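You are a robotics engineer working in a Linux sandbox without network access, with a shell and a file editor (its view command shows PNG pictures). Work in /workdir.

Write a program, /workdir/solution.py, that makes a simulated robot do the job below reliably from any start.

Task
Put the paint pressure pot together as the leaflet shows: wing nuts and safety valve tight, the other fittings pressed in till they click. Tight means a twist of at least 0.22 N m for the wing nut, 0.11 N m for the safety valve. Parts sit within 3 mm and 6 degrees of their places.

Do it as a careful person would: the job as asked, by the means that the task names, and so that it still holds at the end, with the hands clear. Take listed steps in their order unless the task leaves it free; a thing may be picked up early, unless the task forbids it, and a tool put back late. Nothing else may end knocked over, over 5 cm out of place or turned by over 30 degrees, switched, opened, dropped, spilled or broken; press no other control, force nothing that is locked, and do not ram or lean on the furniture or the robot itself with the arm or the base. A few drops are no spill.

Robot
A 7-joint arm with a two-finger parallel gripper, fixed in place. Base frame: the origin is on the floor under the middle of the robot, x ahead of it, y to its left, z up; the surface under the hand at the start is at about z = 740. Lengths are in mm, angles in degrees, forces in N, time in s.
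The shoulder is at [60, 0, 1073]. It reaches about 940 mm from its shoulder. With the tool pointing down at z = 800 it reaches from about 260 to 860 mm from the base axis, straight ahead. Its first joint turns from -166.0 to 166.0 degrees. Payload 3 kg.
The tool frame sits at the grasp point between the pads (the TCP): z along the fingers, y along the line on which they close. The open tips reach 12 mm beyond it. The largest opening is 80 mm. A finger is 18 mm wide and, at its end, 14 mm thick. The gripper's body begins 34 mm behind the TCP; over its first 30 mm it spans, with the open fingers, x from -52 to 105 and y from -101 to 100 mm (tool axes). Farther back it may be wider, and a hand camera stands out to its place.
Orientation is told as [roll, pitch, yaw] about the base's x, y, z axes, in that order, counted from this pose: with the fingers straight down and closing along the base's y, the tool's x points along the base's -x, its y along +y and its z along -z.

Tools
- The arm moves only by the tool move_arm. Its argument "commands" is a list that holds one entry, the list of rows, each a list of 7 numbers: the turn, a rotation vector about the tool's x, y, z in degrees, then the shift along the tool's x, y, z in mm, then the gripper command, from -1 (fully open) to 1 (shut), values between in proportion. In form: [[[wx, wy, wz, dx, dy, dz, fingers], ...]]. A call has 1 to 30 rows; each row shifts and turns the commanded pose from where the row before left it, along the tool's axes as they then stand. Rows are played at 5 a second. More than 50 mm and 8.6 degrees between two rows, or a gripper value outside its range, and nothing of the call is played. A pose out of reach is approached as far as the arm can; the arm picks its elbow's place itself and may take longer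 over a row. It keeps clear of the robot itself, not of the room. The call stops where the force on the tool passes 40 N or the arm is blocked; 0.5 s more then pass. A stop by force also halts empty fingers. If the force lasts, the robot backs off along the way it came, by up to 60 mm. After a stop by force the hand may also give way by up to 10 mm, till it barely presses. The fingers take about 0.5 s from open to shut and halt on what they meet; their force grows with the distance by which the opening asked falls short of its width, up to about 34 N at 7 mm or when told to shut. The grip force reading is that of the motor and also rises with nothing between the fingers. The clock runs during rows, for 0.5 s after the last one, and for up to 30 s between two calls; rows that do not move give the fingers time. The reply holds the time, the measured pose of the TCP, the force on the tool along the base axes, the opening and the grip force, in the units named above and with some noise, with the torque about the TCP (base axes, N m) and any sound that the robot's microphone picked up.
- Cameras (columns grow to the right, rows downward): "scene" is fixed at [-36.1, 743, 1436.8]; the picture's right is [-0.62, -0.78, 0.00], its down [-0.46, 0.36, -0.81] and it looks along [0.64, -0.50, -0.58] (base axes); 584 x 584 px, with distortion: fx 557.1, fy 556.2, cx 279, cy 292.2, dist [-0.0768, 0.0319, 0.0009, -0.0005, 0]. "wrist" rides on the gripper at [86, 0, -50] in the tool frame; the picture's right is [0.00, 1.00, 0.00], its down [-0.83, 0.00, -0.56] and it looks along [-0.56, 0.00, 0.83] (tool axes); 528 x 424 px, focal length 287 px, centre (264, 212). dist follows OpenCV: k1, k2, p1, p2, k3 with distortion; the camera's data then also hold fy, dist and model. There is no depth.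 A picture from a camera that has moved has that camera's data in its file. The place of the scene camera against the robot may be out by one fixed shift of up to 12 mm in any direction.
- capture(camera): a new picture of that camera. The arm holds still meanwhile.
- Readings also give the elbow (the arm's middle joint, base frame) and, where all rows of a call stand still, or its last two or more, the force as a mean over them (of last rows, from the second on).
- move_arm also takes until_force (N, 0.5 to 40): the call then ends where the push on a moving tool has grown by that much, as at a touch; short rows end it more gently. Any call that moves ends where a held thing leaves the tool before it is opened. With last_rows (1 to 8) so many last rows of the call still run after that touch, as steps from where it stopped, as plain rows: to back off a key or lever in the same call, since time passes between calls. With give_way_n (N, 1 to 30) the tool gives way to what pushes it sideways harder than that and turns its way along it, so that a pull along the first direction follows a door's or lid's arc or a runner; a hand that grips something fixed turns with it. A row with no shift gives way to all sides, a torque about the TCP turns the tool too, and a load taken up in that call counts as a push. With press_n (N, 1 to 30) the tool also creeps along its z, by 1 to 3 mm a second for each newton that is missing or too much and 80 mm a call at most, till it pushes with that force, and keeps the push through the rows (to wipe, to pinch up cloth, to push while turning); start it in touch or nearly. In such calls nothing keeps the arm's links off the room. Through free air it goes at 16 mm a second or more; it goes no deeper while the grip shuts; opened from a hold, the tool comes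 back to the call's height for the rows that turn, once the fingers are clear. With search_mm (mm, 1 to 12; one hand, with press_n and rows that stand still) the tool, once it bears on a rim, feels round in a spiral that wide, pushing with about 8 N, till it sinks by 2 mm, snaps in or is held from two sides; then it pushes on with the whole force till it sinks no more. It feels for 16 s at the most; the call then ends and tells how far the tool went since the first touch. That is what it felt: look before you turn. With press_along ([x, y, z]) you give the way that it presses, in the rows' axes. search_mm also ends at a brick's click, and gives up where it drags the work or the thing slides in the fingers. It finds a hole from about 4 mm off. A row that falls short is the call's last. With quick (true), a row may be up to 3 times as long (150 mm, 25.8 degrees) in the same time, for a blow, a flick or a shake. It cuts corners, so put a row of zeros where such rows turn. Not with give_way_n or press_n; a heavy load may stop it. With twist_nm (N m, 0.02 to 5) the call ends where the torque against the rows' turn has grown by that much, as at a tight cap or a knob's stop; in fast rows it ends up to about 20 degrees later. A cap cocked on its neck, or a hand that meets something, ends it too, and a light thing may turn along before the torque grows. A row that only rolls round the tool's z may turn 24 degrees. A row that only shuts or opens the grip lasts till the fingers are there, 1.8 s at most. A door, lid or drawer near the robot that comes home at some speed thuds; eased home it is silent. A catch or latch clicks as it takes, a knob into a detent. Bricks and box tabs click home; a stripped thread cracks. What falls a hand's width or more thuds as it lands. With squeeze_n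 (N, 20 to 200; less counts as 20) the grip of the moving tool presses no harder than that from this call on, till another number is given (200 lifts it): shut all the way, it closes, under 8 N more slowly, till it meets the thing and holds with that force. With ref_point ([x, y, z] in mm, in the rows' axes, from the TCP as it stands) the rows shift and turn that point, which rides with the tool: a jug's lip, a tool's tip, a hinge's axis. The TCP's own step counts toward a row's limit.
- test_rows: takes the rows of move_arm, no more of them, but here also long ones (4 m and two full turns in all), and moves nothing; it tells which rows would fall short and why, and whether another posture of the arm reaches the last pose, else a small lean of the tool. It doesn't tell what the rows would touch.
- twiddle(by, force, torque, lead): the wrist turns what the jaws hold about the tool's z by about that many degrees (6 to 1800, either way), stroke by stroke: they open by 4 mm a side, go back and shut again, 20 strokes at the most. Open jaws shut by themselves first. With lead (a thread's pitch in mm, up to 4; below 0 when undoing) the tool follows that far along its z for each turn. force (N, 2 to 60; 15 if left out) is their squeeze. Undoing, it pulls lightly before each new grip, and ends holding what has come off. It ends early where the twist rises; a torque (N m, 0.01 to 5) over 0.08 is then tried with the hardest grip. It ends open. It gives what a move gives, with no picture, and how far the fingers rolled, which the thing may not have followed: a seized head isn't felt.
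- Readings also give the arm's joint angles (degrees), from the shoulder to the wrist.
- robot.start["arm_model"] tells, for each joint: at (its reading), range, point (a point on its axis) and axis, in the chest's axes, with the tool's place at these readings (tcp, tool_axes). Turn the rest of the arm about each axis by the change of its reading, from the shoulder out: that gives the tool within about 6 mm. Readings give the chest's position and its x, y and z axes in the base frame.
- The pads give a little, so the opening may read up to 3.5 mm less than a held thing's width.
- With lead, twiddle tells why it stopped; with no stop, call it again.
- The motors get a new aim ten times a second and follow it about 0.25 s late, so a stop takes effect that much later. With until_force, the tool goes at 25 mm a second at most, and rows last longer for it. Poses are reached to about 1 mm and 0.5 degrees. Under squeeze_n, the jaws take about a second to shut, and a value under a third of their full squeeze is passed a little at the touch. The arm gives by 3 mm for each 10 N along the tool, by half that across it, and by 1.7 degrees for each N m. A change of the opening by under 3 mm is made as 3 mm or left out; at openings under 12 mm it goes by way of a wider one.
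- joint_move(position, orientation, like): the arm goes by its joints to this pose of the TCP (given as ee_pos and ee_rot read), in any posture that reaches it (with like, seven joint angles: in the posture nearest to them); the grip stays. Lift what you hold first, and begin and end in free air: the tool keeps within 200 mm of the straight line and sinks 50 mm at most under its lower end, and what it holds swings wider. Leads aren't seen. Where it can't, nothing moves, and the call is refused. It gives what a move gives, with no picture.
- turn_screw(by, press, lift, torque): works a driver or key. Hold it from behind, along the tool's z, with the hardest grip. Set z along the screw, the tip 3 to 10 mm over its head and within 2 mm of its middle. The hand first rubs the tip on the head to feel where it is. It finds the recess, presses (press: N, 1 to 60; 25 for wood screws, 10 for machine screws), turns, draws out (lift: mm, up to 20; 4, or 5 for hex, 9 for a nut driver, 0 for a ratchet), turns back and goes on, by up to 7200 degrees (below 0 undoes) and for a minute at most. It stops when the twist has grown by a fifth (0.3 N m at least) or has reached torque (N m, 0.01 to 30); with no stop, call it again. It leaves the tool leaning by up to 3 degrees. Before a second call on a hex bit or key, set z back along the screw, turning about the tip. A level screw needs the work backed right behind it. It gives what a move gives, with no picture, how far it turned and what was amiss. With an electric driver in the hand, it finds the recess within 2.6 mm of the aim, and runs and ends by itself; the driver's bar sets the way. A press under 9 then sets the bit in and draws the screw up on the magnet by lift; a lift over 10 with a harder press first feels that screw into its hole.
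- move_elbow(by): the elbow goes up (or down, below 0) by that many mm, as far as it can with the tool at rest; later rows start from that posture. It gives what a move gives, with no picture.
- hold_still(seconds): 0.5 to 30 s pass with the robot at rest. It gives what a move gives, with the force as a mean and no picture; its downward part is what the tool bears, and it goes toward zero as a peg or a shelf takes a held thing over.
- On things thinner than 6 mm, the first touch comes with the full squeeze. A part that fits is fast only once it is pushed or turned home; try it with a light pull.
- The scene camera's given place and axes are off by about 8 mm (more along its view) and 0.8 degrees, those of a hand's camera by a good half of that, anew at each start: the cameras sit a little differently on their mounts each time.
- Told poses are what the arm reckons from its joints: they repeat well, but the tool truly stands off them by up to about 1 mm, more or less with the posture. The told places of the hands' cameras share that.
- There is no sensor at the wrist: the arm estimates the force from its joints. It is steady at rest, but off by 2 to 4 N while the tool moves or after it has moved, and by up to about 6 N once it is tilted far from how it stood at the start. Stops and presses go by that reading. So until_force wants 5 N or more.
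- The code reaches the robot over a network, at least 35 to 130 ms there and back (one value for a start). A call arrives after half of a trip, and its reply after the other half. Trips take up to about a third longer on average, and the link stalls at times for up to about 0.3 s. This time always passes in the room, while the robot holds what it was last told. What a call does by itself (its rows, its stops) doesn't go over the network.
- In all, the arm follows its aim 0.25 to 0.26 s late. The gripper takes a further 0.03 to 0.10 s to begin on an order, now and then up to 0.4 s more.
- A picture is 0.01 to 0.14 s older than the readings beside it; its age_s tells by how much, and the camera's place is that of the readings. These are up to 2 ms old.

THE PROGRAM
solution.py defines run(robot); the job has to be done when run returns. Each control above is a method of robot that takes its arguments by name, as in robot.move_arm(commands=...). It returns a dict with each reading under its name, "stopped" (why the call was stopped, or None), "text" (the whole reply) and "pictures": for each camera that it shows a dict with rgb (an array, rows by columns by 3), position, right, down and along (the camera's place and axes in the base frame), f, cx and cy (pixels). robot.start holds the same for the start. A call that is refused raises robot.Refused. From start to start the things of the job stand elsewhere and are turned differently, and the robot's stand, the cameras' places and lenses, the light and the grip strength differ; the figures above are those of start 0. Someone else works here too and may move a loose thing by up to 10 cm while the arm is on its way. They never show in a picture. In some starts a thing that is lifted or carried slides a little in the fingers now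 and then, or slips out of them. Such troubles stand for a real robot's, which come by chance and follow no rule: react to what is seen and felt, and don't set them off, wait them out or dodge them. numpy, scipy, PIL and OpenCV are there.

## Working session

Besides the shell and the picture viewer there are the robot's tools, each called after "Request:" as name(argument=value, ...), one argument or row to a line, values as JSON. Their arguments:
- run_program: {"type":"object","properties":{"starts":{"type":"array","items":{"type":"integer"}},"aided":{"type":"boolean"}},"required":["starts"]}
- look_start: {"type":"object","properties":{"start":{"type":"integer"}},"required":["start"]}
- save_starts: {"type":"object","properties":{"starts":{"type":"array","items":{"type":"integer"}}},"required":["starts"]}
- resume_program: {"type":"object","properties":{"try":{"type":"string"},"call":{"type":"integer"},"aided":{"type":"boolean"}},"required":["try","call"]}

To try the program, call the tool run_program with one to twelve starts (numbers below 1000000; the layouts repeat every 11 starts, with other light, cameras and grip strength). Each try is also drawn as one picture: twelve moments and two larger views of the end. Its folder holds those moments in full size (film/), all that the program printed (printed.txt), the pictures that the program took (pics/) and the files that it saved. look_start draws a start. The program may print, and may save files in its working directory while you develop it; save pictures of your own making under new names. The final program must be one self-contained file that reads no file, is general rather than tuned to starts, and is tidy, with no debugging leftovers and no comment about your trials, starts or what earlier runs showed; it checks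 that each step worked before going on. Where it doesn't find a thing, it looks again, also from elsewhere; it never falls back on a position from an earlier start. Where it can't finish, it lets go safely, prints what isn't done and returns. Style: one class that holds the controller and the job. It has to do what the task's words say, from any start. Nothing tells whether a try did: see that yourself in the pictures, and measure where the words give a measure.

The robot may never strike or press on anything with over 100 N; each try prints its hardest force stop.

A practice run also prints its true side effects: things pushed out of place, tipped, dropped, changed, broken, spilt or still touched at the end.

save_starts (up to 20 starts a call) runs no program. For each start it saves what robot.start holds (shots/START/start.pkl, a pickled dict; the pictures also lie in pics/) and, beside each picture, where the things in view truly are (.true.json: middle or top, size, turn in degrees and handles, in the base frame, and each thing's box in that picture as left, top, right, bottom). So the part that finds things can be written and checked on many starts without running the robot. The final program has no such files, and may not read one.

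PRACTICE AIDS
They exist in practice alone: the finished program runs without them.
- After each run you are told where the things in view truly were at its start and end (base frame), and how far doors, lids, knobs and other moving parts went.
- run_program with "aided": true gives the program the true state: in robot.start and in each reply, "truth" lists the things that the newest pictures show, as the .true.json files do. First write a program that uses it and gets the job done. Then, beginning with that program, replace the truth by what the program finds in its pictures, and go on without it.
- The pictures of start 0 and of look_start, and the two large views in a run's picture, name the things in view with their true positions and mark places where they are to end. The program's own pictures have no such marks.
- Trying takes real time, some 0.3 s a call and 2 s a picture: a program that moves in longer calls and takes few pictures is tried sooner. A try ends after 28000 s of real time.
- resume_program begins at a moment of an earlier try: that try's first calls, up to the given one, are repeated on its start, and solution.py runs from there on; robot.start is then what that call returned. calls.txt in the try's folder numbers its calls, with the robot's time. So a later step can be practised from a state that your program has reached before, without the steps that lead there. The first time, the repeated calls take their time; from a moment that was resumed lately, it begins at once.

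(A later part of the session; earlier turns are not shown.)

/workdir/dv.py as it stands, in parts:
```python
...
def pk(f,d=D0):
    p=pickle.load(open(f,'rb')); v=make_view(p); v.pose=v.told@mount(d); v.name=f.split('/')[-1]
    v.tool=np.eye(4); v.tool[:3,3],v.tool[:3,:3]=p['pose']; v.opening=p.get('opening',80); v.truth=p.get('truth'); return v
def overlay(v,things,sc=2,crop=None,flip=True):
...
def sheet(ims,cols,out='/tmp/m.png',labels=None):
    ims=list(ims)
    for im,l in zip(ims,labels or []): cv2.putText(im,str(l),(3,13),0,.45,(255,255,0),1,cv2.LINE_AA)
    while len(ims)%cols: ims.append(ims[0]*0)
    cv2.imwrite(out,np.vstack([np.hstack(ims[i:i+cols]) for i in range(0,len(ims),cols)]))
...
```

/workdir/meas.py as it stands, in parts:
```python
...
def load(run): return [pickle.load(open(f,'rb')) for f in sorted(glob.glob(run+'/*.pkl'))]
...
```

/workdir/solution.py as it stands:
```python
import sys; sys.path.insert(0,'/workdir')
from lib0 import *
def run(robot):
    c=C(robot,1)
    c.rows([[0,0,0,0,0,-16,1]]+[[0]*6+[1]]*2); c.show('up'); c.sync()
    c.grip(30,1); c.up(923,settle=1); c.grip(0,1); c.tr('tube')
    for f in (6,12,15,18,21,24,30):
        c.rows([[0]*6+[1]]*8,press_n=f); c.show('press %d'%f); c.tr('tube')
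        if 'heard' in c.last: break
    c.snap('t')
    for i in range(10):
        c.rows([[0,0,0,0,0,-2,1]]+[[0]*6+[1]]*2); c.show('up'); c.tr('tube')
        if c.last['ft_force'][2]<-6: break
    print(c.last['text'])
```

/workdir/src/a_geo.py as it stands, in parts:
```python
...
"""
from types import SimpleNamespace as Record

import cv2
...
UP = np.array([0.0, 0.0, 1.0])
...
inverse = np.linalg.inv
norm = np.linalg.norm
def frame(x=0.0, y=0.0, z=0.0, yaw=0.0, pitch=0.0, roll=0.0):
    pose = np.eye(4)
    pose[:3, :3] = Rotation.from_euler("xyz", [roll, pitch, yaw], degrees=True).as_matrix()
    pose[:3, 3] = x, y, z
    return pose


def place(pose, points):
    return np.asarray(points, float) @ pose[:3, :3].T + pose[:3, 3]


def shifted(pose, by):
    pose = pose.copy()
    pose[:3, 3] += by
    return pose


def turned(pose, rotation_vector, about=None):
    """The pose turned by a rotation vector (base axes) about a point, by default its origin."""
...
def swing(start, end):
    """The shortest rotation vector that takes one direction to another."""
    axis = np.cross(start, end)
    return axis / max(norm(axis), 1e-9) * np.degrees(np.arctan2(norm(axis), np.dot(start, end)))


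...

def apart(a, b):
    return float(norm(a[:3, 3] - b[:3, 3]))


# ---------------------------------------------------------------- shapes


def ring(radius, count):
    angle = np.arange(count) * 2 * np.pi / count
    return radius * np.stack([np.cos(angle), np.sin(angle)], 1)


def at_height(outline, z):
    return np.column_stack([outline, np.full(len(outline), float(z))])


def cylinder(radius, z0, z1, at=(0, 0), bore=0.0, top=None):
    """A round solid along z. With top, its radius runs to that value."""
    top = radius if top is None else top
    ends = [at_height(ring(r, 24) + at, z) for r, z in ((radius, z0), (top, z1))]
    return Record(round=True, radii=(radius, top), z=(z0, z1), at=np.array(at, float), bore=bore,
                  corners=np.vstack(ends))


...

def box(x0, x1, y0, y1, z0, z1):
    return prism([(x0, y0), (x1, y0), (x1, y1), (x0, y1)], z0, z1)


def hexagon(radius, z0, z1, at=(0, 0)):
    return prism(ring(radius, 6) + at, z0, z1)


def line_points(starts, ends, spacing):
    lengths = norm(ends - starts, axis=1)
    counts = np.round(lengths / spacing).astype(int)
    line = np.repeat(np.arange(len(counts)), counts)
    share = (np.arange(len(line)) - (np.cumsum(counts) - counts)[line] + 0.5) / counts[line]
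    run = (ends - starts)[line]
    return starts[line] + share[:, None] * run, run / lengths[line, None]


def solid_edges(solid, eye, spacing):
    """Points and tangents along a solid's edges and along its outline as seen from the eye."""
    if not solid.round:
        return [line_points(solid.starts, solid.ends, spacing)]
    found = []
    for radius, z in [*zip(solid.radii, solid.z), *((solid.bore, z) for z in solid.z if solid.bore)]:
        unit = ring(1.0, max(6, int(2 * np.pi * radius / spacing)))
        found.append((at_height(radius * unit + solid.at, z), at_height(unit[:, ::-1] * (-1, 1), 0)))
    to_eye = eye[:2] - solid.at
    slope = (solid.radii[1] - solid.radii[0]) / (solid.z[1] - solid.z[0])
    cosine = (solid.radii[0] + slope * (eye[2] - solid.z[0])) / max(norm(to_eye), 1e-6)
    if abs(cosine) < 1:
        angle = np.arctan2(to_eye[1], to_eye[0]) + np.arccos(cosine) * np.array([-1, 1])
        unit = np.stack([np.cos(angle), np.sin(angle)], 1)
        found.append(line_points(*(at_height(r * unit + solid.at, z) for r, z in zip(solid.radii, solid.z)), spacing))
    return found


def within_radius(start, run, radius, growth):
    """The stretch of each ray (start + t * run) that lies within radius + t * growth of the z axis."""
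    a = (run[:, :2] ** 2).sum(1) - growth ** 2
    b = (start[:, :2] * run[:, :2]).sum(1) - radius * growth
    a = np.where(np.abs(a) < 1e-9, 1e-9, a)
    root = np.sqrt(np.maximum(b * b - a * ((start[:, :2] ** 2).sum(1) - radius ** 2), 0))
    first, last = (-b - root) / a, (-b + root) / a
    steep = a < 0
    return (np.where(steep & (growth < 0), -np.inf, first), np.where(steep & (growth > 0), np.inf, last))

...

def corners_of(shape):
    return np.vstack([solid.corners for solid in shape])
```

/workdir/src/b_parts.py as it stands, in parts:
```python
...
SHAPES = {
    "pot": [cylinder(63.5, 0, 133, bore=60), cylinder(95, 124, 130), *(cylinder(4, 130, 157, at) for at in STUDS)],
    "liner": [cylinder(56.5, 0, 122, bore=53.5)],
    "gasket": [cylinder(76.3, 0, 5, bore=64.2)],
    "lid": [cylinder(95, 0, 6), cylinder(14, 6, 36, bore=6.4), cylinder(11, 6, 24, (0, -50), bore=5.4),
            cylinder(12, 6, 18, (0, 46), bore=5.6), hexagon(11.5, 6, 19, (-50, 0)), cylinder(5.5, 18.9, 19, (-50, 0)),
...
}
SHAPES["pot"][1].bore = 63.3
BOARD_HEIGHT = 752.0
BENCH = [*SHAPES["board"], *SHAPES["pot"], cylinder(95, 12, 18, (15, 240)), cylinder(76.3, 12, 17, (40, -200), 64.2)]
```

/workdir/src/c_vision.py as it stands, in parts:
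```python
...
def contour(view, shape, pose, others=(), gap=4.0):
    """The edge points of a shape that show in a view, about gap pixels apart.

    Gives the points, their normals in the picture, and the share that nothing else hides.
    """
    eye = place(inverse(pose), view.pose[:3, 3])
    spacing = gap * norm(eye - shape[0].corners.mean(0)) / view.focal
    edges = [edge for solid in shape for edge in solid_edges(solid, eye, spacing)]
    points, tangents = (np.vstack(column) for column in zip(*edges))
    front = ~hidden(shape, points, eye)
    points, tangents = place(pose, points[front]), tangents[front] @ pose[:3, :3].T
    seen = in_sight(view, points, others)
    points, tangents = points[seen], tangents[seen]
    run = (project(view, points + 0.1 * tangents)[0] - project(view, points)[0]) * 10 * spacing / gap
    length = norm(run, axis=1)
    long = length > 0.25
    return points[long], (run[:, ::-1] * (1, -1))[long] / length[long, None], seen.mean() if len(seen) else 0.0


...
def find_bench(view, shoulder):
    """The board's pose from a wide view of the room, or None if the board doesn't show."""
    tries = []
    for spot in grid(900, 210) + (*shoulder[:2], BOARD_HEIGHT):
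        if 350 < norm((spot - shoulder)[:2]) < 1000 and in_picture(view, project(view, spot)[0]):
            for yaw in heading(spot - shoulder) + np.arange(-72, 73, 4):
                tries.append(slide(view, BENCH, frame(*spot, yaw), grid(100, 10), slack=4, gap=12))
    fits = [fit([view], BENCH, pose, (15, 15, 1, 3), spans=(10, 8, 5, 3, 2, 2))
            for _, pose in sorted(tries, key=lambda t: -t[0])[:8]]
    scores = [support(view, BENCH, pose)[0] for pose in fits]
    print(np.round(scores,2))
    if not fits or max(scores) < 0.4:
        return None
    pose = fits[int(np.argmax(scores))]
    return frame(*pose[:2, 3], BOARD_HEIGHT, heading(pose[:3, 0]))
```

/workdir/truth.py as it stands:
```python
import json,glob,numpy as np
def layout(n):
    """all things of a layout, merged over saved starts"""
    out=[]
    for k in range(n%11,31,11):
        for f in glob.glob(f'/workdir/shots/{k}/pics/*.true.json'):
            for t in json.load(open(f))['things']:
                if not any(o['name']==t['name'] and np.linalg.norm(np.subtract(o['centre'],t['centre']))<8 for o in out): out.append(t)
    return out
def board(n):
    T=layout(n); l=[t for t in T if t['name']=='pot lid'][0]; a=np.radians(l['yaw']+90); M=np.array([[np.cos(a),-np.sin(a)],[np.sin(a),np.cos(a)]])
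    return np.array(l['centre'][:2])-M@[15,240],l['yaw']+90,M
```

View /workdir/start0/pics/000_scene.png

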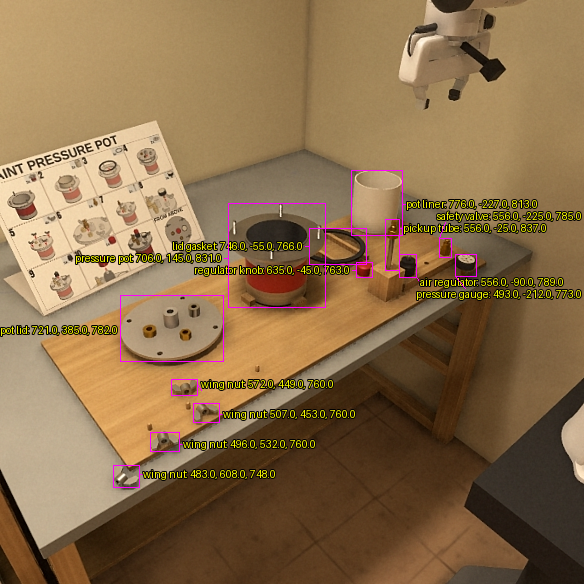

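```bash
cd /workdir; ls runs; ls runs/005_start0 runs/006_start0 runs/007_start0 runs/008_start0 runs/013_start0 runs/015_start0; python3 -c "
from truth import *
for n in range(11):
    xy,yaw,M=board(n); print('L',n,xy.round(),yaw)
    for t in layout(n):
        if any(k in t['name'] for k in ('nut','knob','gauge','liner')):
            print('    ',t['name'][:14],(M.T@(np.array(t['centre'][:2])-xy)).round(), t['centre'][2],'yaw',round(t['yaw']-yaw),'tilt',t['tilt'],t.get('foot_top_z'))
"
```

```text
002_start1
004_start0
005_start0
006_start0
007_start0
008_start0
009_start0
010_start0
011_start0
012_start0
013_start0
014_start0
015_start0
016_start0
017_start0
runs/005_start0:
00_rackA.pkl
01_valve.pkl
02_gauge.pkl
03_reg.pkl
04_tube.pkl
05_tubetop.pkl
06_gasket.pkl
07_pot.pkl
08_pot2.pkl
09_lid.pkl
10_lid2.pkl
11_lid3.pkl
12_nuts.pkl
13_nut1.pkl
14_nut2.pkl
15_pegs.pkl
calls.txt
film
film.png
pics
printed.txt
solution.py

runs/006_start0:
00_side.pkl
01_front.pkl
02_side2.pkl
03_closed.pkl
04_g30.pkl
calls.txt
film
film.png
pics
printed.txt
solution.py

runs/007_start0:
00_liner.pkl
01_linerover.pkl
02_linerin.pkl
03_linerdone.pkl
04_gasket.pkl
05_gasketover.pkl
06_gasketon.pkl
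07_gasketdone.pkl
08_lid.pkl
09_lidover.pkl
10_lidon.pkl
calls.txt
film
film.png
pics
printed.txt
solution.py

runs/008_start0:
00_n1.pkl
01_n1b.pkl
02_open.pkl
03_shut.pkl
04_lifted.pkl
05_tilted.pkl
06_touch.pkl
07_arc.pkl
08_arc.pkl
09_arc.pkl
10_arc.pkl
11_rel.pkl
calls.txt
film
film.png
pics
printed.txt
solution.py

runs/013_start0:
00_valve0.pkl
01_valve.pkl
02_over.pkl
03_over.pkl
04_in.pkl
calls.txt
film
film.png
pics
printed.txt
solution.py

runs/015_start0:
00_tub0.pkl
01_tub1.pkl
02_tub2.pkl
03_tub3.pkl
04_tub4.pkl
05_tub5.pkl
06_gau0.pkl
07_gau1.pkl
08_gau2.pkl
09_gau4.pkl
10_gau5.pkl
11_air0.pkl
12_air1.pkl
13_air2.pkl
14_air4.pkl
15_air5.pkl
16_kno0.pkl
17_kno1.pkl
18_kno2.pkl
19_kno4.pkl
20_kno5.pkl
calls.txt
film
film.png
pics
printed.txt
solution.py
L 0 [706. 145.] 0.0
     pot liner [  70. -372.] 813.0 yaw 46 tilt 0 [752.0, 874.0]
     wing nut [-210.  387.] 760.0 yaw -108 tilt 90 [752.0, 769.0]
     wing nut [-199.  308.] 760.0 yaw -92 tilt 90 [752.0, 769.0]
     wing nut [-134.  304.] 760.0 yaw 73 tilt 90 [752.0, 769.0]
     wing nut [-223.  463.] 748.0 yaw 17 tilt 90 [740.0, 757.0]
     regulator knob [ -71. -190.] 763.0 yaw 84 tilt 0 [752.0, 775.0]
     pressure gauge [-213. -357.] 773.0 yaw -177 tilt 0 [752.0, 794.0]
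L 1 [706.  95.] 0.0
     pot liner [  -2. -418.] 813.0 yaw -51 tilt 0 [752.0, 874.0]
     wing nut [-69. 363.] 760.0 yaw 15 tilt 90 [752.0, 769.0]
     wing nut [-118.  305.] 760.0 yaw 95 tilt 90 [752.0, 769.0]
     wing nut [-130.  260.] 760.0 yaw 9 tilt 90 [752.0, 769.0]
     wing nut [-161.   71.] 760.0 yaw -14 tilt 90 [752.0, 769.0]
     regulator knob [-229.  -36.] 758.0 yaw -180 tilt 28 [740.0, 775.0]
     pressure gauge [-209. -243.] 773.0 yaw 61 tilt 0 [752.0, 794.0]
L 2 [756.  45.] 0.0
     pot liner [  22. -390.] 813.0 yaw -48 tilt 0 [752.0, 874.0]
     wing nut [-209.  378.] 760.0 yaw -126 tilt 90 [752.0, 769.0]
     wing nut [-198.  294.] 760.0 yaw 68 tilt 90 [752.0, 769.0]
     wing nut [-123.  338.] 760.0 yaw 101 tilt 90 [752.0, 769.0]
     wing nut [-220.  458.] 750.0 yaw 115 tilt 79 [731.0, 768.0]
     regulator knob [-213.  106.] 763.0 yaw 174 tilt 0 [752.0, 775.0]
     pressure gauge [-183. -109.] 773.0 yaw -153 tilt 0 [752.0, 794.0]
L 3 [706. 145.] 0.0
     pot liner [  77. -399.] 813.0 yaw 149 tilt 0 [752.0, 874.0]
     wing nut [-168.  356.] 760.0 yaw -105 tilt 90 [752.0, 769.0]
     wing nut [-111.  392.] 760.0 yaw 95 tilt 90 [752.0, 769.0]
     wing nut [-131.  269.] 760.0 yaw 118 tilt 90 [752.0, 769.0]
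     wing nut [-206.  106.] 760.0 yaw 16 tilt 90 [752.0, 769.0]
     regulator knob [-141.  212.] 763.0 yaw -62 tilt 0 [752.0, 775.0]
     pressure gauge [-223. -316.] 761.0 yaw -109 tilt 0 [740.0, 782.0]
L 4 [756. 145.] 0.0
     pot liner [  93. -448.] 813.0 yaw 78 tilt 0 [752.0, 874.0]
     wing nut [-111.  389.] 760.0 yaw -61 tilt 90 [752.0, 769.0]
     wing nut [-201.  340.] 760.0 yaw -165 tilt 90 [752.0, 769.0]
     wing nut [-128.  293.] 760.0 yaw 35 tilt 90 [752.0, 769.0]
     wing nut [-188.  -69.] 760.0 yaw -83 tilt 90 [752.0, 769.0]
     regulator knob [-210.  200.] 763.0 yaw 51 tilt 0 [752.0, 775.0]
     pressure gauge [ -60. -409.] 773.0 yaw 149 tilt 0 [752.0, 794.0]
L 5 [432. 567.] 45.0
     pot liner [ 139. -374.] 813.0 yaw -97 tilt 0 [752.0, 874.0]
     wing nut [-73. 397.] 760.0 yaw -150 tilt 90 [752.0, 769.0]
     wing nut [-153.  361.] 760.0 yaw 17 tilt 90 [752.0, 769.0]
     wing nut [-187.  265.] 760.0 yaw -88 tilt 90 [752.0, 769.0]
     wing nut [-199.   27.] 760.0 yaw -51 tilt 90 [752.0, 769.0]
     regulator knob [-208. -257.] 763.0 yaw 77 tilt 0 [752.0, 775.0]
     pressure gauge [ -92. -460.] 761.0 yaw -173 tilt 0 [740.0, 782.0]
L 6 [706.  95.] 0.0
     pot liner [  76. -374.] 813.0 yaw -11 tilt 0 [752.0, 874.0]
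     wing nut [-106.  383.] 760.0 yaw 160 tilt 90 [752.0, 769.0]
     wing nut [-178.  421.] 760.0 yaw -10 tilt 90 [752.0, 769.0]
     wing nut [-170.  250.] 763.0 yaw 0 tilt 0 [752.0, 774.0]
     wing nut [-214.  154.] 760.0 yaw 179 tilt 90 [752.0, 769.0]
     regulator knob [-203.   80.] 763.0 yaw -88 tilt 0 [752.0, 775.0]
     pressure gauge [-168.  -79.] 773.0 yaw 91 tilt 0 [752.0, 794.0]
L 7 [656.  95.] 0.0
     pot liner [ 104. -438.] 813.0 yaw 28 tilt 0 [752.0, 874.0]
     wing nut [-192.  370.] 760.0 yaw -76 tilt 90 [752.0, 769.0]
     wing nut [-78. 408.] 760.0 yaw -94 tilt 90 [752.0, 769.0]
     wing nut [-117.  386.] 760.0 yaw 99 tilt 90 [752.0, 769.0]
     wing nut [-224.  -41.] 749.0 yaw 103 tilt 84 [732.0, 766.0]
     regulator knob [-134.  148.] 763.0 yaw -98 tilt 0 [752.0, 775.0]
     pressure gauge [ -84. -174.] 773.0 yaw -167 tilt 0 [752.0, 794.0]
L 8 [361. 496.] 45.0
     pot liner [  50. -469.] 810.0 yaw -43 tilt 12 [734.0, 886.0]
     wing nut [  8. 391.] 760.0 yaw -27 tilt 90 [752.0, 769.0]
     wing nut [-187.  352.] 760.0 yaw -76 tilt 90 [752.0, 769.0]
     wing nut [-103.  406.] 760.0 yaw -84 tilt 90 [752.0, 769.0]
     wing nut [-151.  -92.] 760.0 yaw 126 tilt 90 [752.0, 769.0]
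     regulator knob [-201.  177.] 763.0 yaw 120 tilt 0 [752.0, 775.0]
     pressure gauge [-225. -181.] 761.0 yaw -83 tilt 0 [740.0, 782.0]
L 9 [656. 145.] 0.0
     pot liner [  30. -475.] 809.0 yaw -133 tilt 10 [735.0, 884.0]
     wing nut [-124.  273.] 760.0 yaw -100 tilt 90 [752.0, 769.0]
     wing nut [-111.  395.] 760.0 yaw -171 tilt 90 [752.0, 769.0]
     wing nut [-185.  407.] 760.0 yaw -3 tilt 90 [752.0, 769.0]
     wing nut [-201.  148.] 760.0 yaw 86 tilt 90 [752.0, 769.0]
     regulator knob [-123.  132.] 763.0 yaw -84 tilt 0 [752.0, 775.0]
     pressure gauge [-228. -183.] 761.0 yaw -65 tilt 0 [740.0, 782.0]
L 10 [806.  95.] 0.0
     pot liner [  10. -400.] 813.0 yaw -109 tilt 0 [752.0, 874.0]
     wing nut [-142.  303.] 760.0 yaw 174 tilt 90 [752.0, 769.0]
     wing nut [-102.  363.] 760.0 yaw -3 tilt 90 [752.0, 769.0]
     wing nut [-172.  412.] 760.0 yaw 128 tilt 90 [752.0, 769.0]
     wing nut [-154.  112.] 760.0 yaw 170 tilt 90 [752.0, 769.0]
     regulator knob [-175.  -34.] 763.0 yaw -24 tilt 0 [752.0, 775.0]
     pressure gauge [-152. -426.] 773.0 yaw -60 tilt 0 [752.0, 794.0]
```

```bash
cd /workdir; df -h . | tail -1; ls runs/015_start0/pics | head -8; cat runs/015_start0/pics/$(ls runs/015_start0/pics | grep json | head -1); echo; tail -5 runs/015_start0/calls.txt | cut -c1-300; python3 -c "
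import pickle
s=pickle.load(open('shots/0/start.pkl','rb'))
for k,v in s.items():
    if k=='pictures':
        for c,p in v.items(): print(c,{a:(b if a!='rgb' else b.shape) for a,b in p.items()})
    else: print(k,':',str(v)[:300])
p=pickle.load(open('runs/015_start0/01_tub1.pkl','rb')); print(p['truth'])
"; tail -12 runs/015_start0/printed.txt | cut -c1-400
```

```text
/dev/vda        252G  1.7G   80G   3% /
300_wrist.json
300_wrist.png
308_wrist.json
308_wrist.png
312_wrist.json
312_wrist.png
319_wrist.json
319_wrist.png
{"position": [571.1, 173.1, 970.6], "right": [0.3006, 0.9538, 0.0026], "down": [0.787, -0.2496, 0.5642], "along": [0.5387, -0.1676, -0.8256], "f": 286.6, "cx": 264.0, "cy": 212.0, "age_s": 0.031}
394 539.9 s capture
395 540.0 s capture
396 542.2 s move_arm
397 544.0 s move_arm
398 544.1 s capture
stopped : None
text : time_s: 0.0
ee_pos: [551.4, -97.1, 1147.2]
ee_rot: [0.0, 0.0, 0.0]
ft_force: [0.0, 0.0, 0.0]
wrist_torque: [0.0, 0.0, 0.0]
opening: 79.9
gripper_force: 0.0
joint angles: [-8.8, -10.7, -2.2, 119.3, -0.4, 71.3, -10.8]
elbow: [82.1, -7.1, 1399.0]
chest position: [-0.1, -0.1, 1073.1]
chest axes: [[1.0, 
time_s : 0.0
ee_pos : [551.4, -97.1, 1147.2]
ee_rot : [0.0, 0.0, 0.0]
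ft_force : [0.0, 0.0, 0.0]
wrist_torque : [0.0, 0.0, 0.0]
opening : 79.9
gripper_force : 0.0
joint angles : [-8.8, -10.7, -2.2, 119.3, -0.4, 71.3, -10.8]
elbow : [82.1, -7.1, 1399.0]
chest position : [-0.1, -0.1, 1073.1]
chest axes : [[1.0, 0.0, 0.0], [0.0, 1.0, 0.0], [0.0, 0.0, 1.0]]
scene {'position': array([ -36.1,  743. , 1436.8]), 'right': array([-0.6208, -0.7839,  0.    ]), 'down': array([-0.4566,  0.3616, -0.8129]), 'along': array([ 0.6373, -0.5047, -0.5824]), 'f': 557.1, 'cx': 279.0, 'cy': 292.2, 'fy': 556.2, 'dist': array([-0.0768,  0.0319,  0.0009, -0.0005,  0.    ]), 'model': 'radial', 'age_s': 0.024, 'rgb': (584, 584, 3)}
wrist {'position': array([ 464. ,  -97.3, 1196.9]), 'right': array([-1.1e-03,  1.0e+00,  4.0e-04]), 'down': array([8.282e-01, 7.000e-04, 5.605e-01]), 'along': array([ 0.5605,  0.001 , -0.8282]), 'f': 286.6, 'cx': 264.0, 'cy': 212.0, 'age_s': 0.044, 'rgb': (424, 528, 3)}
arm_model : {'at': [-8.77, -10.68, -2.25, 119.33, -0.44, 71.34, -10.85], 'range': [[-164.0, 164.0], [-99.0, 99.0], [-164.0, 164.0], [6.0, 174.0], [-164.0, 164.0], [-33.0, 179.0], [-209.0, 119.0]], 'point': [[60.0, 0.0, 0.0], [60.0, 0.0, 0.0], [2.1, 8.9, 310.5], [81.7, -6.6, 325.8], [464.8, -80.6, 281.1], [464.8
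[{'name': 'pot lid', 'centre': [705.0, 146.0, 906.0], 'size': [190.0, 190.0, 36.0], 'yaw': -91.0, 'tilt': 1, 'foot_top_z': [886.0, 925.0]}, {'name': 'wing nut', 'centre': [497.0, 535.0, 760.0], 'size': [42.0, 17.0, 22.0], 'yaw': -108.0, 'tilt': 90, 'foot_top_z': [746.0, 774.0]}, {'name': 'wing nut', 'centre': [647.0, 205.0, 904.0], 'size': [42.0, 17.0, 22.0], 'yaw': 64.0, 'tilt': 1, 'foot_top_z': [893.0, 915.0]}, {'name': 'wing nut', 'centre': [573.0, 451.0, 760.0], 'size': [42.0, 17.0, 22.0], 'yaw': 73.0, 'tilt': 90, 'foot_top_z': [746.0, 774.0]}, {'name': 'wing nut', 'centre': [483.0, 608.0, 748.0], 'size': [42.0, 17.0, 22.0], 'yaw': 17.0, 'tilt': 90, 'foot_top_z': [740.0, 757.0]}, {'name': 'pickup tube', 'centre': [556.0, -25.0, 868.0], 'size': [22.0, 22.0, 171.0], 'yaw': -90.0, 'tilt': 0, 'foot_top_z': [782.0, 953.0]}, {'name': 'air regulator', 'centre': [556.0, -90.0, 789.0], 'size': [36.0, 36.0, 62.0], 'yaw': -90.0, 'tilt': 0, 'foot_top_z': [758.0, 820.0]}, {'name': 'regulator knob', 'centre': [635.0, -45.0, 763.0], 'size': [32.0, 32.0, 23.0], 'yaw': 84.0, 'tilt': 0, 'foot_top_z': [752.0, 775.0]}, {'name': 'pressure gauge', 'centre': [493.0, -212.0, 773.0], 'size': [42.0, 42.0, 42.0], 'yaw': -177.0, 'tilt': 0, 'foot_top_z': [752.0, 794.0]}, {'name': 'safety valve', 'centre': [655.0, 147.0, 920.0], 'size': [25.0, 22.0, 48.0], 'yaw': 70.0, 'tilt': 1, 'foot_top_z': [895.0, 944.0]}, {'name': 'pressure pot', 'centre': [705.0, 145.0, 831.0], 'size': [190.0, 190.0, 158.0], 'yaw': -91.0, 'tilt': 0, 'foot_top_z': [752.0, 910.0]}, {'name': 'paint pot board', 'centre': [671.0, 145.0, 776.0], 'size': [900.0, 360.0, 72.0], 'yaw': -90.0, 'tilt': 0, 'foot_top_z': [740.0, 812.0]}]
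    knob [([707.0, 147.0, 972.0], 83.0, 0, [961.0, 984.0])]
press 18 t 532.9 [706.4, 146.7, 977.2] [0.0, -0.3, -0.2] F [-7.7, -3.6, 19.1] T [-0.04, 0.24, 0.06] op 30.9 34.3  {'heard': 'snap'}
    knob [([707.0, 146.0, 971.0], 83.0, 1, [960.0, 983.0])]
press 22 t 535.2 [706.6, 146.7, 977.1] [-0.1, -0.5, -0.2] F [-11.4, -5.3, 25.1] T [-0.18, 0.25, 0.07] op 30.9 34.3  
    knob [([707.0, 146.0, 971.0], 83.0, 0, [960.0, 983.0])]
press 26 t 537.5 [706.8, 146.7, 976.7] [-0.1, -0.7, -0.2] F [-5.8, -3.0, 23.6] T [-0.1, 0.15, 0.11] op 30.9 34.0  
    knob [([707.0, 146.0, 971.0], 83.0, 0, [960.0, 983.0])]
press 30 t 539.8 [707.6, 146.5, 975.2] [0.0, -0.9, -0.1] F [-7.2, -3.2, 28.2] T [-0.07, 0.14, 0.16] op 31.1 33.5  
    knob [([707.0, 146.0, 971.0], 83.0, 0, [960.0, 983.0])]
grip 41.1 t 542.2 [707.4, 146.7, 975.6] [-0.1, -0.8, 0.0] F [0.5, -0.6, -0.7] T [0.07, 0.08, 0.0] op 41.2 0.1  
go [ 707.6  146.5 1030. ] -> t 544.0 [706.8, 147.2, 1012.5] [-0.2, -0.1, 0.0] F [0.5, -1.3, -1.0] T [0.19, 0.13, -0.11] op 41.2 0.0  
   truth regulator knob [707.0, 147.0, 972.0] 83.0 1 [960.0, 983.0]
```

```bash
cd /workdir; cat > t4.py <<'E'
from dv import *
ims=[]
for f in ['00_rackA','06_gasket','07_pot','09_lid','12_nuts','15_pegs']:
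    v=pk('runs/005_start0/%s.pkl'%f); ims.append(overlay(v,[],1.2))
sheet(ims,3)
E
python3 t4.py
```

```text
(no output)
```

View /tmp/m.png

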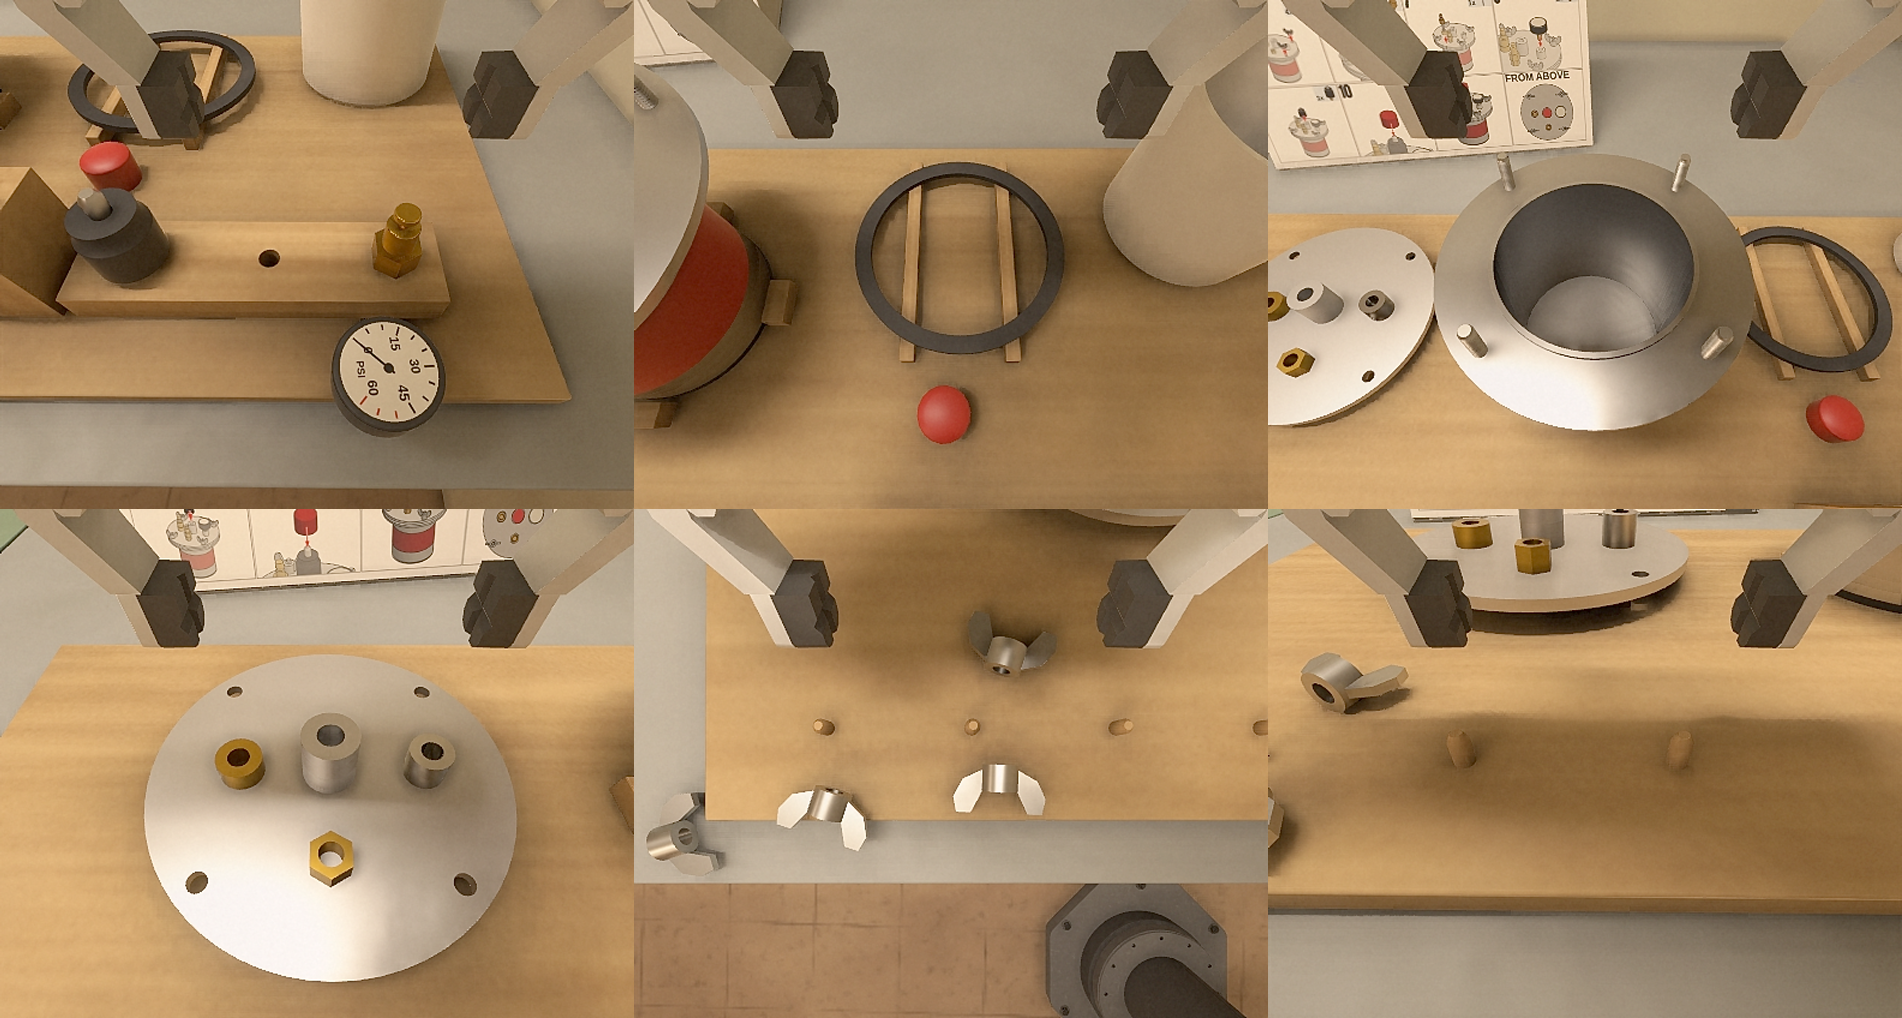

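```bash
cd /workdir; for r in 007 008 010 011 014; do echo "=== $r"; cat runs/${r}_start0/solution.py | tail -n +3; done; grep -v truth runs/008_start0/printed.txt | cut -c1-190 | tail -22
```

```text
=== 007
def run(robot):
    c=C(robot); X,Yy=705.3,144.5
    # liner
    c.g=0
    c.go([775.5,-227.5+55,920],Y(0)); c.go([775.5,-227.5+55,874],step=10,settle=1)
    c.grip(0,2); c.up(930,step=15); c.snap('liner',what='liner'); c.up(1050)
    c.go([X,Yy+55,1050],settle=1); c.up(1020,step=10,settle=2); c.snap('linerover',what='liner')
    c.up(898.5,step=6,until_force=8); c.snap('linerin',what='liner'); c.grip(14,2); c.up(1000); c.snap('linerdone',what='liner')
    # gasket
    c.g=1-30/40
    c.go([X+40,Yy-200-70.2,1000]); c.up(800); c.up(777,step=5,settle=1); c.grip(0,2); c.up(800,step=10); c.snap('gasket',what='gasket'); c.up(950)
    c.go([X,Yy-70.2,950],settle=1); c.up(910,step=10,settle=2); c.snap('gasketover',what='gasket')
    c.up(896,step=2,until_force=6); c.snap('gasketon',what='gasket'); c.grip(20,2); c.up(1000); c.look('gasketdone',[X,Yy,885],200,0,what='gasket')
    # lid
    c.g=1-50/40
    c.go([X+15,Yy+240,1000],Y(0)); c.up(820); c.up(788,step=8,settle=1); c.grip(0,2); c.up(820,step=10,settle=2); c.snap('lid',what='pot lid'); c.up(960)
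    c.go([X,Yy,960],settle=1); c.up(940,step=5,settle=2); c.snap('lidover',what='pot lid')
    c.up(905,step=2,until_force=8); c.snap('lidon',what='pot lid')
=== 008
def run(robot):
    c=C(robot,1); X,Yy=705.3,144.5
    c.grip(40,2); c.up(1000)
    c.go([540,455,1000],Y(0)); c.g=1-60/40
    c.look('n1',[507,455,760],110,0,what='wing'); c.look('n1b',[507,455,760],110,-25,what='xx')
    # pinch: tips are 4+2 mm toward the wings from the box middle
    c.go([506.3-6,454.6,800],Y(-2)); c.up(770,step=10); c.up(765,step=2,settle=2); c.snap('open'); c.grip(0,2); c.snap('shut'); c.up(800,step=8,settle=1); c.snap('lifted',what='wing')
    c.go([520,360,830],Y(0)); c.go([520,360,800],rot([0,40,0]),settle=1,j=True); c.snap('tilted',what='wing')
    c.up(768,step=1.5,until_force=5); c.snap('touch',what='wing')
    p=c.cp.copy()
    for a in (10,20,30,40):
        t0=np.radians(20.5); t=np.radians(20.5-a)
        c.go(p+[17.2*(np.sin(t0)-np.sin(t))*1,0,17.2*(np.cos(t)-np.cos(t0))-1.5],step=1.5,settle=1); c.snap('arc',what='wing')
    c.grip(60,3); c.snap('rel',what='wing'); c.up(850)
=== 010
def run(robot):
    c=C(robot,1); S=[647.2,203.6]; yaw=-70
    def nut():
        x=c.snap('s'); print('   ',[t for t in x['truth'] if 'wing' in t['name'] and t['centre'][2]>850])
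    for k in range(16):
        z=c.pose()[0][2]
        c.grip(50,2)
        c.go(S+[z],Y(20),astep=23); c.go(S+[z],Y(110),astep=23,settle=1)
        if k%3==0: nut()
        c.grip(0,1)
        c.rows([[0,0,15,0,0,0,1]]*12,press_n=4,twist_nm=.3); c.show('turn')
        if c.last['stopped']: break
    nut()
    for k in range(4):
        c.rows([[0,0,3,0,0,0,1]]+[[0]*6+[1]]*2); c.show('more')
    nut()
=== 011
import lib0
def run(robot):
    c=C(robot,1); S=[646.9,204.1]
    def nut():
        x=c.r.capture(camera='wrist'); print('   ',[(t['yaw'],t['foot_top_z']) for t in x['truth'] if 'wing' in t['name'] and t['centre'][2]>850])
    show=c.show; c.show=lambda *a:0
    z=910; yaw=42.8; turned=307
    c.rows([[0,0,(yaw+70)/8,0,0,0,1]]*8)
    for k in range(16):
        c.grip(50,1)
        c.rows([[0,0,-20,0,0,0,c.g]]*9)
        c.grip(0,1)
        c.rows([[0,0,15,0,0,.05,1]]*12,twist_nm=.55); show('turn'); nut()
        if c.last['stopped']: break
    for k in range(12):
        c.rows([[0,0,4,0,0,0,1]]+[[0]*6+[1]]*2); show('more'); nut()
        if c.last['joint angles'][6]>110: break
    c.snap('end')
=== 014
def run(robot):
    c=C(robot,1)
    z=c.last['ee_pos'][2]
    for k in range(8):
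        c.grip(34,1); c.sync()
        c.rows([[0,0,-20,0,0,0,c.g]]*12)
        T=c.tr('valve')[0]; c.sync()
        c.fine([655.3,146.3,T['foot_top_z'][0]+25.5],Y(160))
        c.grip(0,1)
        c.rows([[0,0,15,0,0,0.05,1]]*16,twist_nm=.5); c.show('turn'); c.tr('valve')
        if c.last['stopped']: break
    c.snap('tight')
    for k in range(10):
        if c.last['joint angles'][6]>110: break
        c.rows([[0,0,3,0,0,0,1]]+[[0]*6+[1]]*2); c.show('more'); c.tr('valve')
grip 40 t 59.3 [705.3, 144.3, 921.1] [0.0, -0.1, -0.1] F [-0.1, -0.7, -1.3] T [0.16, 0.1, 0.25] op 39.8 0.1  
go [ 705.3  144.3 1000. ] -> t 60.3 [704.7, 144.2, 1000.5] [0.0, -0.1, -0.1] F [-0.4, -1.0, -1.8] T [0.14, 0.1, 0.08] op 39.8 0.1  
go [ 540.  455. 1000.] -> t 62.7 [538.9, 455.2, 1000.2] [-0.1, -0.1, -0.2] F [0.9, -0.8, -0.8] T [0.11, 0.1, 0.09] op 39.8 0.0  
go [531.5 455.  801.2] -> t 64.7 [530.2, 454.7, 801.3] [-0.1, -0.1, -0.1] F [0.1, -1.1, -1.2] T [0.13, -0.02, 0.0] op 59.8 0.0  
go [511.8 455.  807.7] -> t 66.6 [510.6, 455.1, 807.7] [-0.3, -25.0, 0.0] F [0.2, -2.0, 0.0] T [0.19, 0.15, 0.08] op 59.8 0.1  
go [500.3 454.6 800. ] -> t 68.1 [498.9, 454.0, 799.1] [0.0, -0.1, -1.9] F [0.6, -0.9, -2.1] T [0.19, 0.06, -0.04] op 59.8 0.0  
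go [500.3 454.6 770. ] -> t 69.3 [499.4, 454.2, 769.9] [0.1, -0.1, -1.9] F [0.3, -1.3, -0.6] T [0.03, 0.22, 0.02] op 59.8 0.0  
go [500.3 454.6 765. ] -> t 70.9 [499.4, 453.8, 764.7] [0.1, -0.1, -1.9] F [0.5, -1.8, -0.9] T [0.33, 0.18, 0.05] op 59.8 0.1  
grip 0 t 72.2 [499.4, 453.8, 764.7] [0.1, -0.1, -1.9] F [0.6, -1.9, -0.7] T [0.37, 0.15, 0.03] op 39.3 34.2  
go [500.3 454.6 800. ] -> t 74.0 [499.4, 453.8, 799.3] [0.1, -0.1, -1.9] F [-0.6, -1.3, -0.7] T [0.26, -0.02, -0.22] op 39.3 33.8  
go [520. 360. 830.] -> t 75.3 [518.0, 359.9, 828.8] [-0.1, 0.1, 0.3] F [0.4, -0.4, -1.0] T [0.11, 0.27, 0.06] op 39.3 34.3  
go [520. 360. 800.] -> t 77.1 [518.7, 359.8, 800.1] [-0.1, 39.9, 0.2] F [1.5, 0.5, -0.4] T [0.09, -0.13, 0.18] op 39.3 33.5 [18, 50, 18, 87, 7, 79, 30] 
go [520. 360. 768.] -> t 81.9 [518.9, 359.9, 774.2] [-0.1, 39.8, 0.2] F [-0.1, 0.8, 0.9] T [0.06, -0.13, 0.33] op 39.3 34.3  {'stopped in row 20': "the force on the tool changed by as much a
go [521.8 359.9 773.5] -> t 83.2 [521.2, 359.7, 774.0] [-0.2, 39.9, 0.2] F [-1.9, 0.9, 3.0] T [-0.03, -0.2, 0.14] op 39.3 33.3  
go [524.8 359.9 773.8] -> t 84.5 [524.6, 359.5, 774.3] [-0.2, 39.9, 0.1] F [-2.5, -0.4, 4.6] T [-0.1, -0.17, 0.02] op 39.3 33.7  
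go [527.8 359.9 773.6] -> t 85.8 [527.6, 359.8, 774.4] [0.0, 39.9, 0.2] F [-2.0, 1.0, 4.5] T [-0.03, -0.11, 0.03] op 39.2 33.3  
go [530.7 359.9 772.8] -> t 87.0 [530.7, 360.7, 774.7] [0.0, 39.9, 0.3] F [-2.5, 1.2, 5.9] T [-0.05, -0.11, 0.08] op 39.1 33.1  
grip 60 t 89.0 [530.8, 360.7, 774.8] [-0.1, 39.8, 0.2] F [-0.4, 0.7, 0.0] T [-0.1, -0.14, 0.1] op 60.1 0.0  
go [530.7 359.9 850. ] -> t 90.0 [531.2, 359.2, 849.5] [-0.1, 39.7, 0.1] F [0.2, 0.9, -0.5] T [-0.03, -0.15, -0.02] op 60.1 0.0  
```

```bash
cd /workdir; python3 - <<'E'
import re
s=open('src/a_geo.py').read()
s=s.replace('''from types import SimpleNamespace as Record
''','''from functools import lru_cache
from itertools import product
from types import SimpleNamespace as Record
''')
s=s.replace('''def apart(a, b):
    return float(norm(a[:3, 3] - b[:3, 3]))
''','''def apart(a, b):
    return float(norm(a[:3, 3] - b[:3, 3]))


def wrapped(angle, period=360.0):
    return (angle + period / 2) % period - period / 2


def raised_to(pose, z):
    return shifted(pose, UP * (z - pose[2, 3]))


def levelled(pose):
    return turned(pose, swing(pose[:3, 2], UP))


def mean_pose(poses):
    mean = shifted(np.eye(4), np.mean([pose[:3, 3] for pose in poses], 0))
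    mean[:3, :3] = Rotation.from_matrix([pose[:3, :3] for pose in poses]).mean().as_matrix()
    return mean
''')
a=s.index('def cylinder(');b=s.index('def box(')
s=s[:a]+'''def line_points(starts, ends, spacing):
    """Points at about that spacing along straight lines, with their tangents."""
    lengths = norm(ends - starts, axis=1)
    counts = np.round(lengths / spacing).astype(int)
    line = np.repeat(np.arange(len(counts)), counts)
    share = (np.arange(len(line)) - (np.cumsum(counts) - counts)[line] + 0.5) / counts[line]
    run = (ends - starts)[line]
    return starts[line] + share[:, None] * run, run / lengths[line, None]


def make_solid(skin, **form):
    middle = (skin.min(0) + skin.max(0)) / 2
    return Record(skin=skin, middle=middle, size=norm(skin - middle, axis=1).max(), **form)


def cylinder(radius, z0, z1, at=(0, 0), bore=0.0, top=None):
    """A round solid along z. With top, its radius runs to that value."""
    radii = radius, radius if top is None else top
    skin = [at_height(ring(r, 8 + int(1.5 * r)) + at, z)
            for r, z in np.linspace((radii[0], z0), (radii[1], z1), 2 + int((z1 - z0) / 12))]
    return make_solid(np.vstack(skin), round=True, radii=radii, z=(z0, z1), at=np.array(at, float), bore=bore)


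def prism(outline, z0, z1, axes=(0, 1, 2)):
    """A convex outline drawn out from z0 to z1. axes tells which column is x, y and z."""
    low, high = (at_height(np.array(outline, float), z)[:, list(axes)] for z in (z0, z1))
    onward = np.roll(low, -1, 0)
    normals = np.vstack([np.cross(onward - low, high - low), high[:2] - low[:2]])
    anchors = np.vstack([low, low[0], high[0]])
    normals *= (np.sign(((anchors - (low + high).mean(0) / 2) * normals).sum(1)) / norm(normals, axis=1))[:, None]
    starts, ends = np.vstack([low, high, low]), np.vstack([onward, np.roll(high, -1, 0), high])
    return make_solid(np.vstack([low, high, line_points(starts, ends, 5)[0]]), round=False, normals=normals,
                      offsets=(normals * anchors).sum(1), starts=starts, ends=ends)


'''+s[b:]
a=s.index('def line_points(',s.index('def hexagon'));b=s.index('def solid_edges')
s=s[:a]+s[b:]
a=s.index('def corners_of')
s=s[:a]+'''def outside(solid, points):
    """How far at least each point lies outside a solid."""
    if not solid.round:
        return (points @ solid.normals.T - solid.offsets).max(1)
    radius, z = norm(points[:, :2] - solid.at, axis=1), points[:, 2]
    inner = solid.bore - radius if solid.bore else z - np.inf
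    return np.max([radius - max(solid.radii), inner, solid.z[0] - z, z - solid.z[1]], axis=0)


def touches(bodies, others, margin):
    """Whether any of the bodies, given as (shape, pose), comes within the margin of one of the others."""
    for (shape, pose), (other, other_pose) in product(bodies, others):
        there = inverse(other_pose) @ pose
        middles, sizes = place(there, [solid.middle for solid in shape]), np.array([solid.size for solid in shape])
        for obstacle in other:
            for index in np.flatnonzero(outside(obstacle, middles) - sizes < margin):
                if (outside(obstacle, place(there, shape[index].skin)).min() < margin
                        or outside(shape[index], place(inverse(there), obstacle.skin)).min() < margin):
                    return True
    return False


def skin_of(shape):
    return np.vstack([solid.skin for solid in shape])
'''
open('src/a_geo.py','w').write(s)
s=open('src/c_vision.py').read()
s=s.replace("shape[0].corners.mean(0)","shape[0].middle").replace("    print(np.round(scores,2))\n","")
open('src/c_vision.py','w').write(s)
s=open('src/b_parts.py').read()
s=s.replace('cylinder(95, 124, 130), ','cylinder(95, 124, 130, bore=63.3), ').replace('SHAPES["pot"][1].bore = 63.3\n','')
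open('src/b_parts.py','w').write(s)
E
cat > t5.py <<'E'
from dv import *
B=frame(705.3,144.5,752)
extra=[box(-45,125,-243,-233,0,12),box(-45,125,-167,-157,0,12),box(-75,105,188,198,0,12),box(-75,105,282,292,0,12),
 *[cylinder(3.3,0,13,(-170,y)) for y in (190,250,310,370)], box(-11,11,-84,-68,0,14),box(-11,11,68,84,0,14),box(-84,-68,-11,11,0,14),box(68,84,-11,11,0,14)]
ims=[]
for f in ['005_start0/06_gasket','005_start0/08_pot2','007_start0/08_lid','008_start0/05_tilted','007_start0/07_gasketdone','013_start0/02_over']:
    v=pk('runs/%s.pkl'%f); ims.append(overlay(v,[(SHAPES['board']+extra,B),(SHAPES['pot'],B)],1.25))
sheet(ims,3)
E
python3 t5.py
```

```text
(no output)
```

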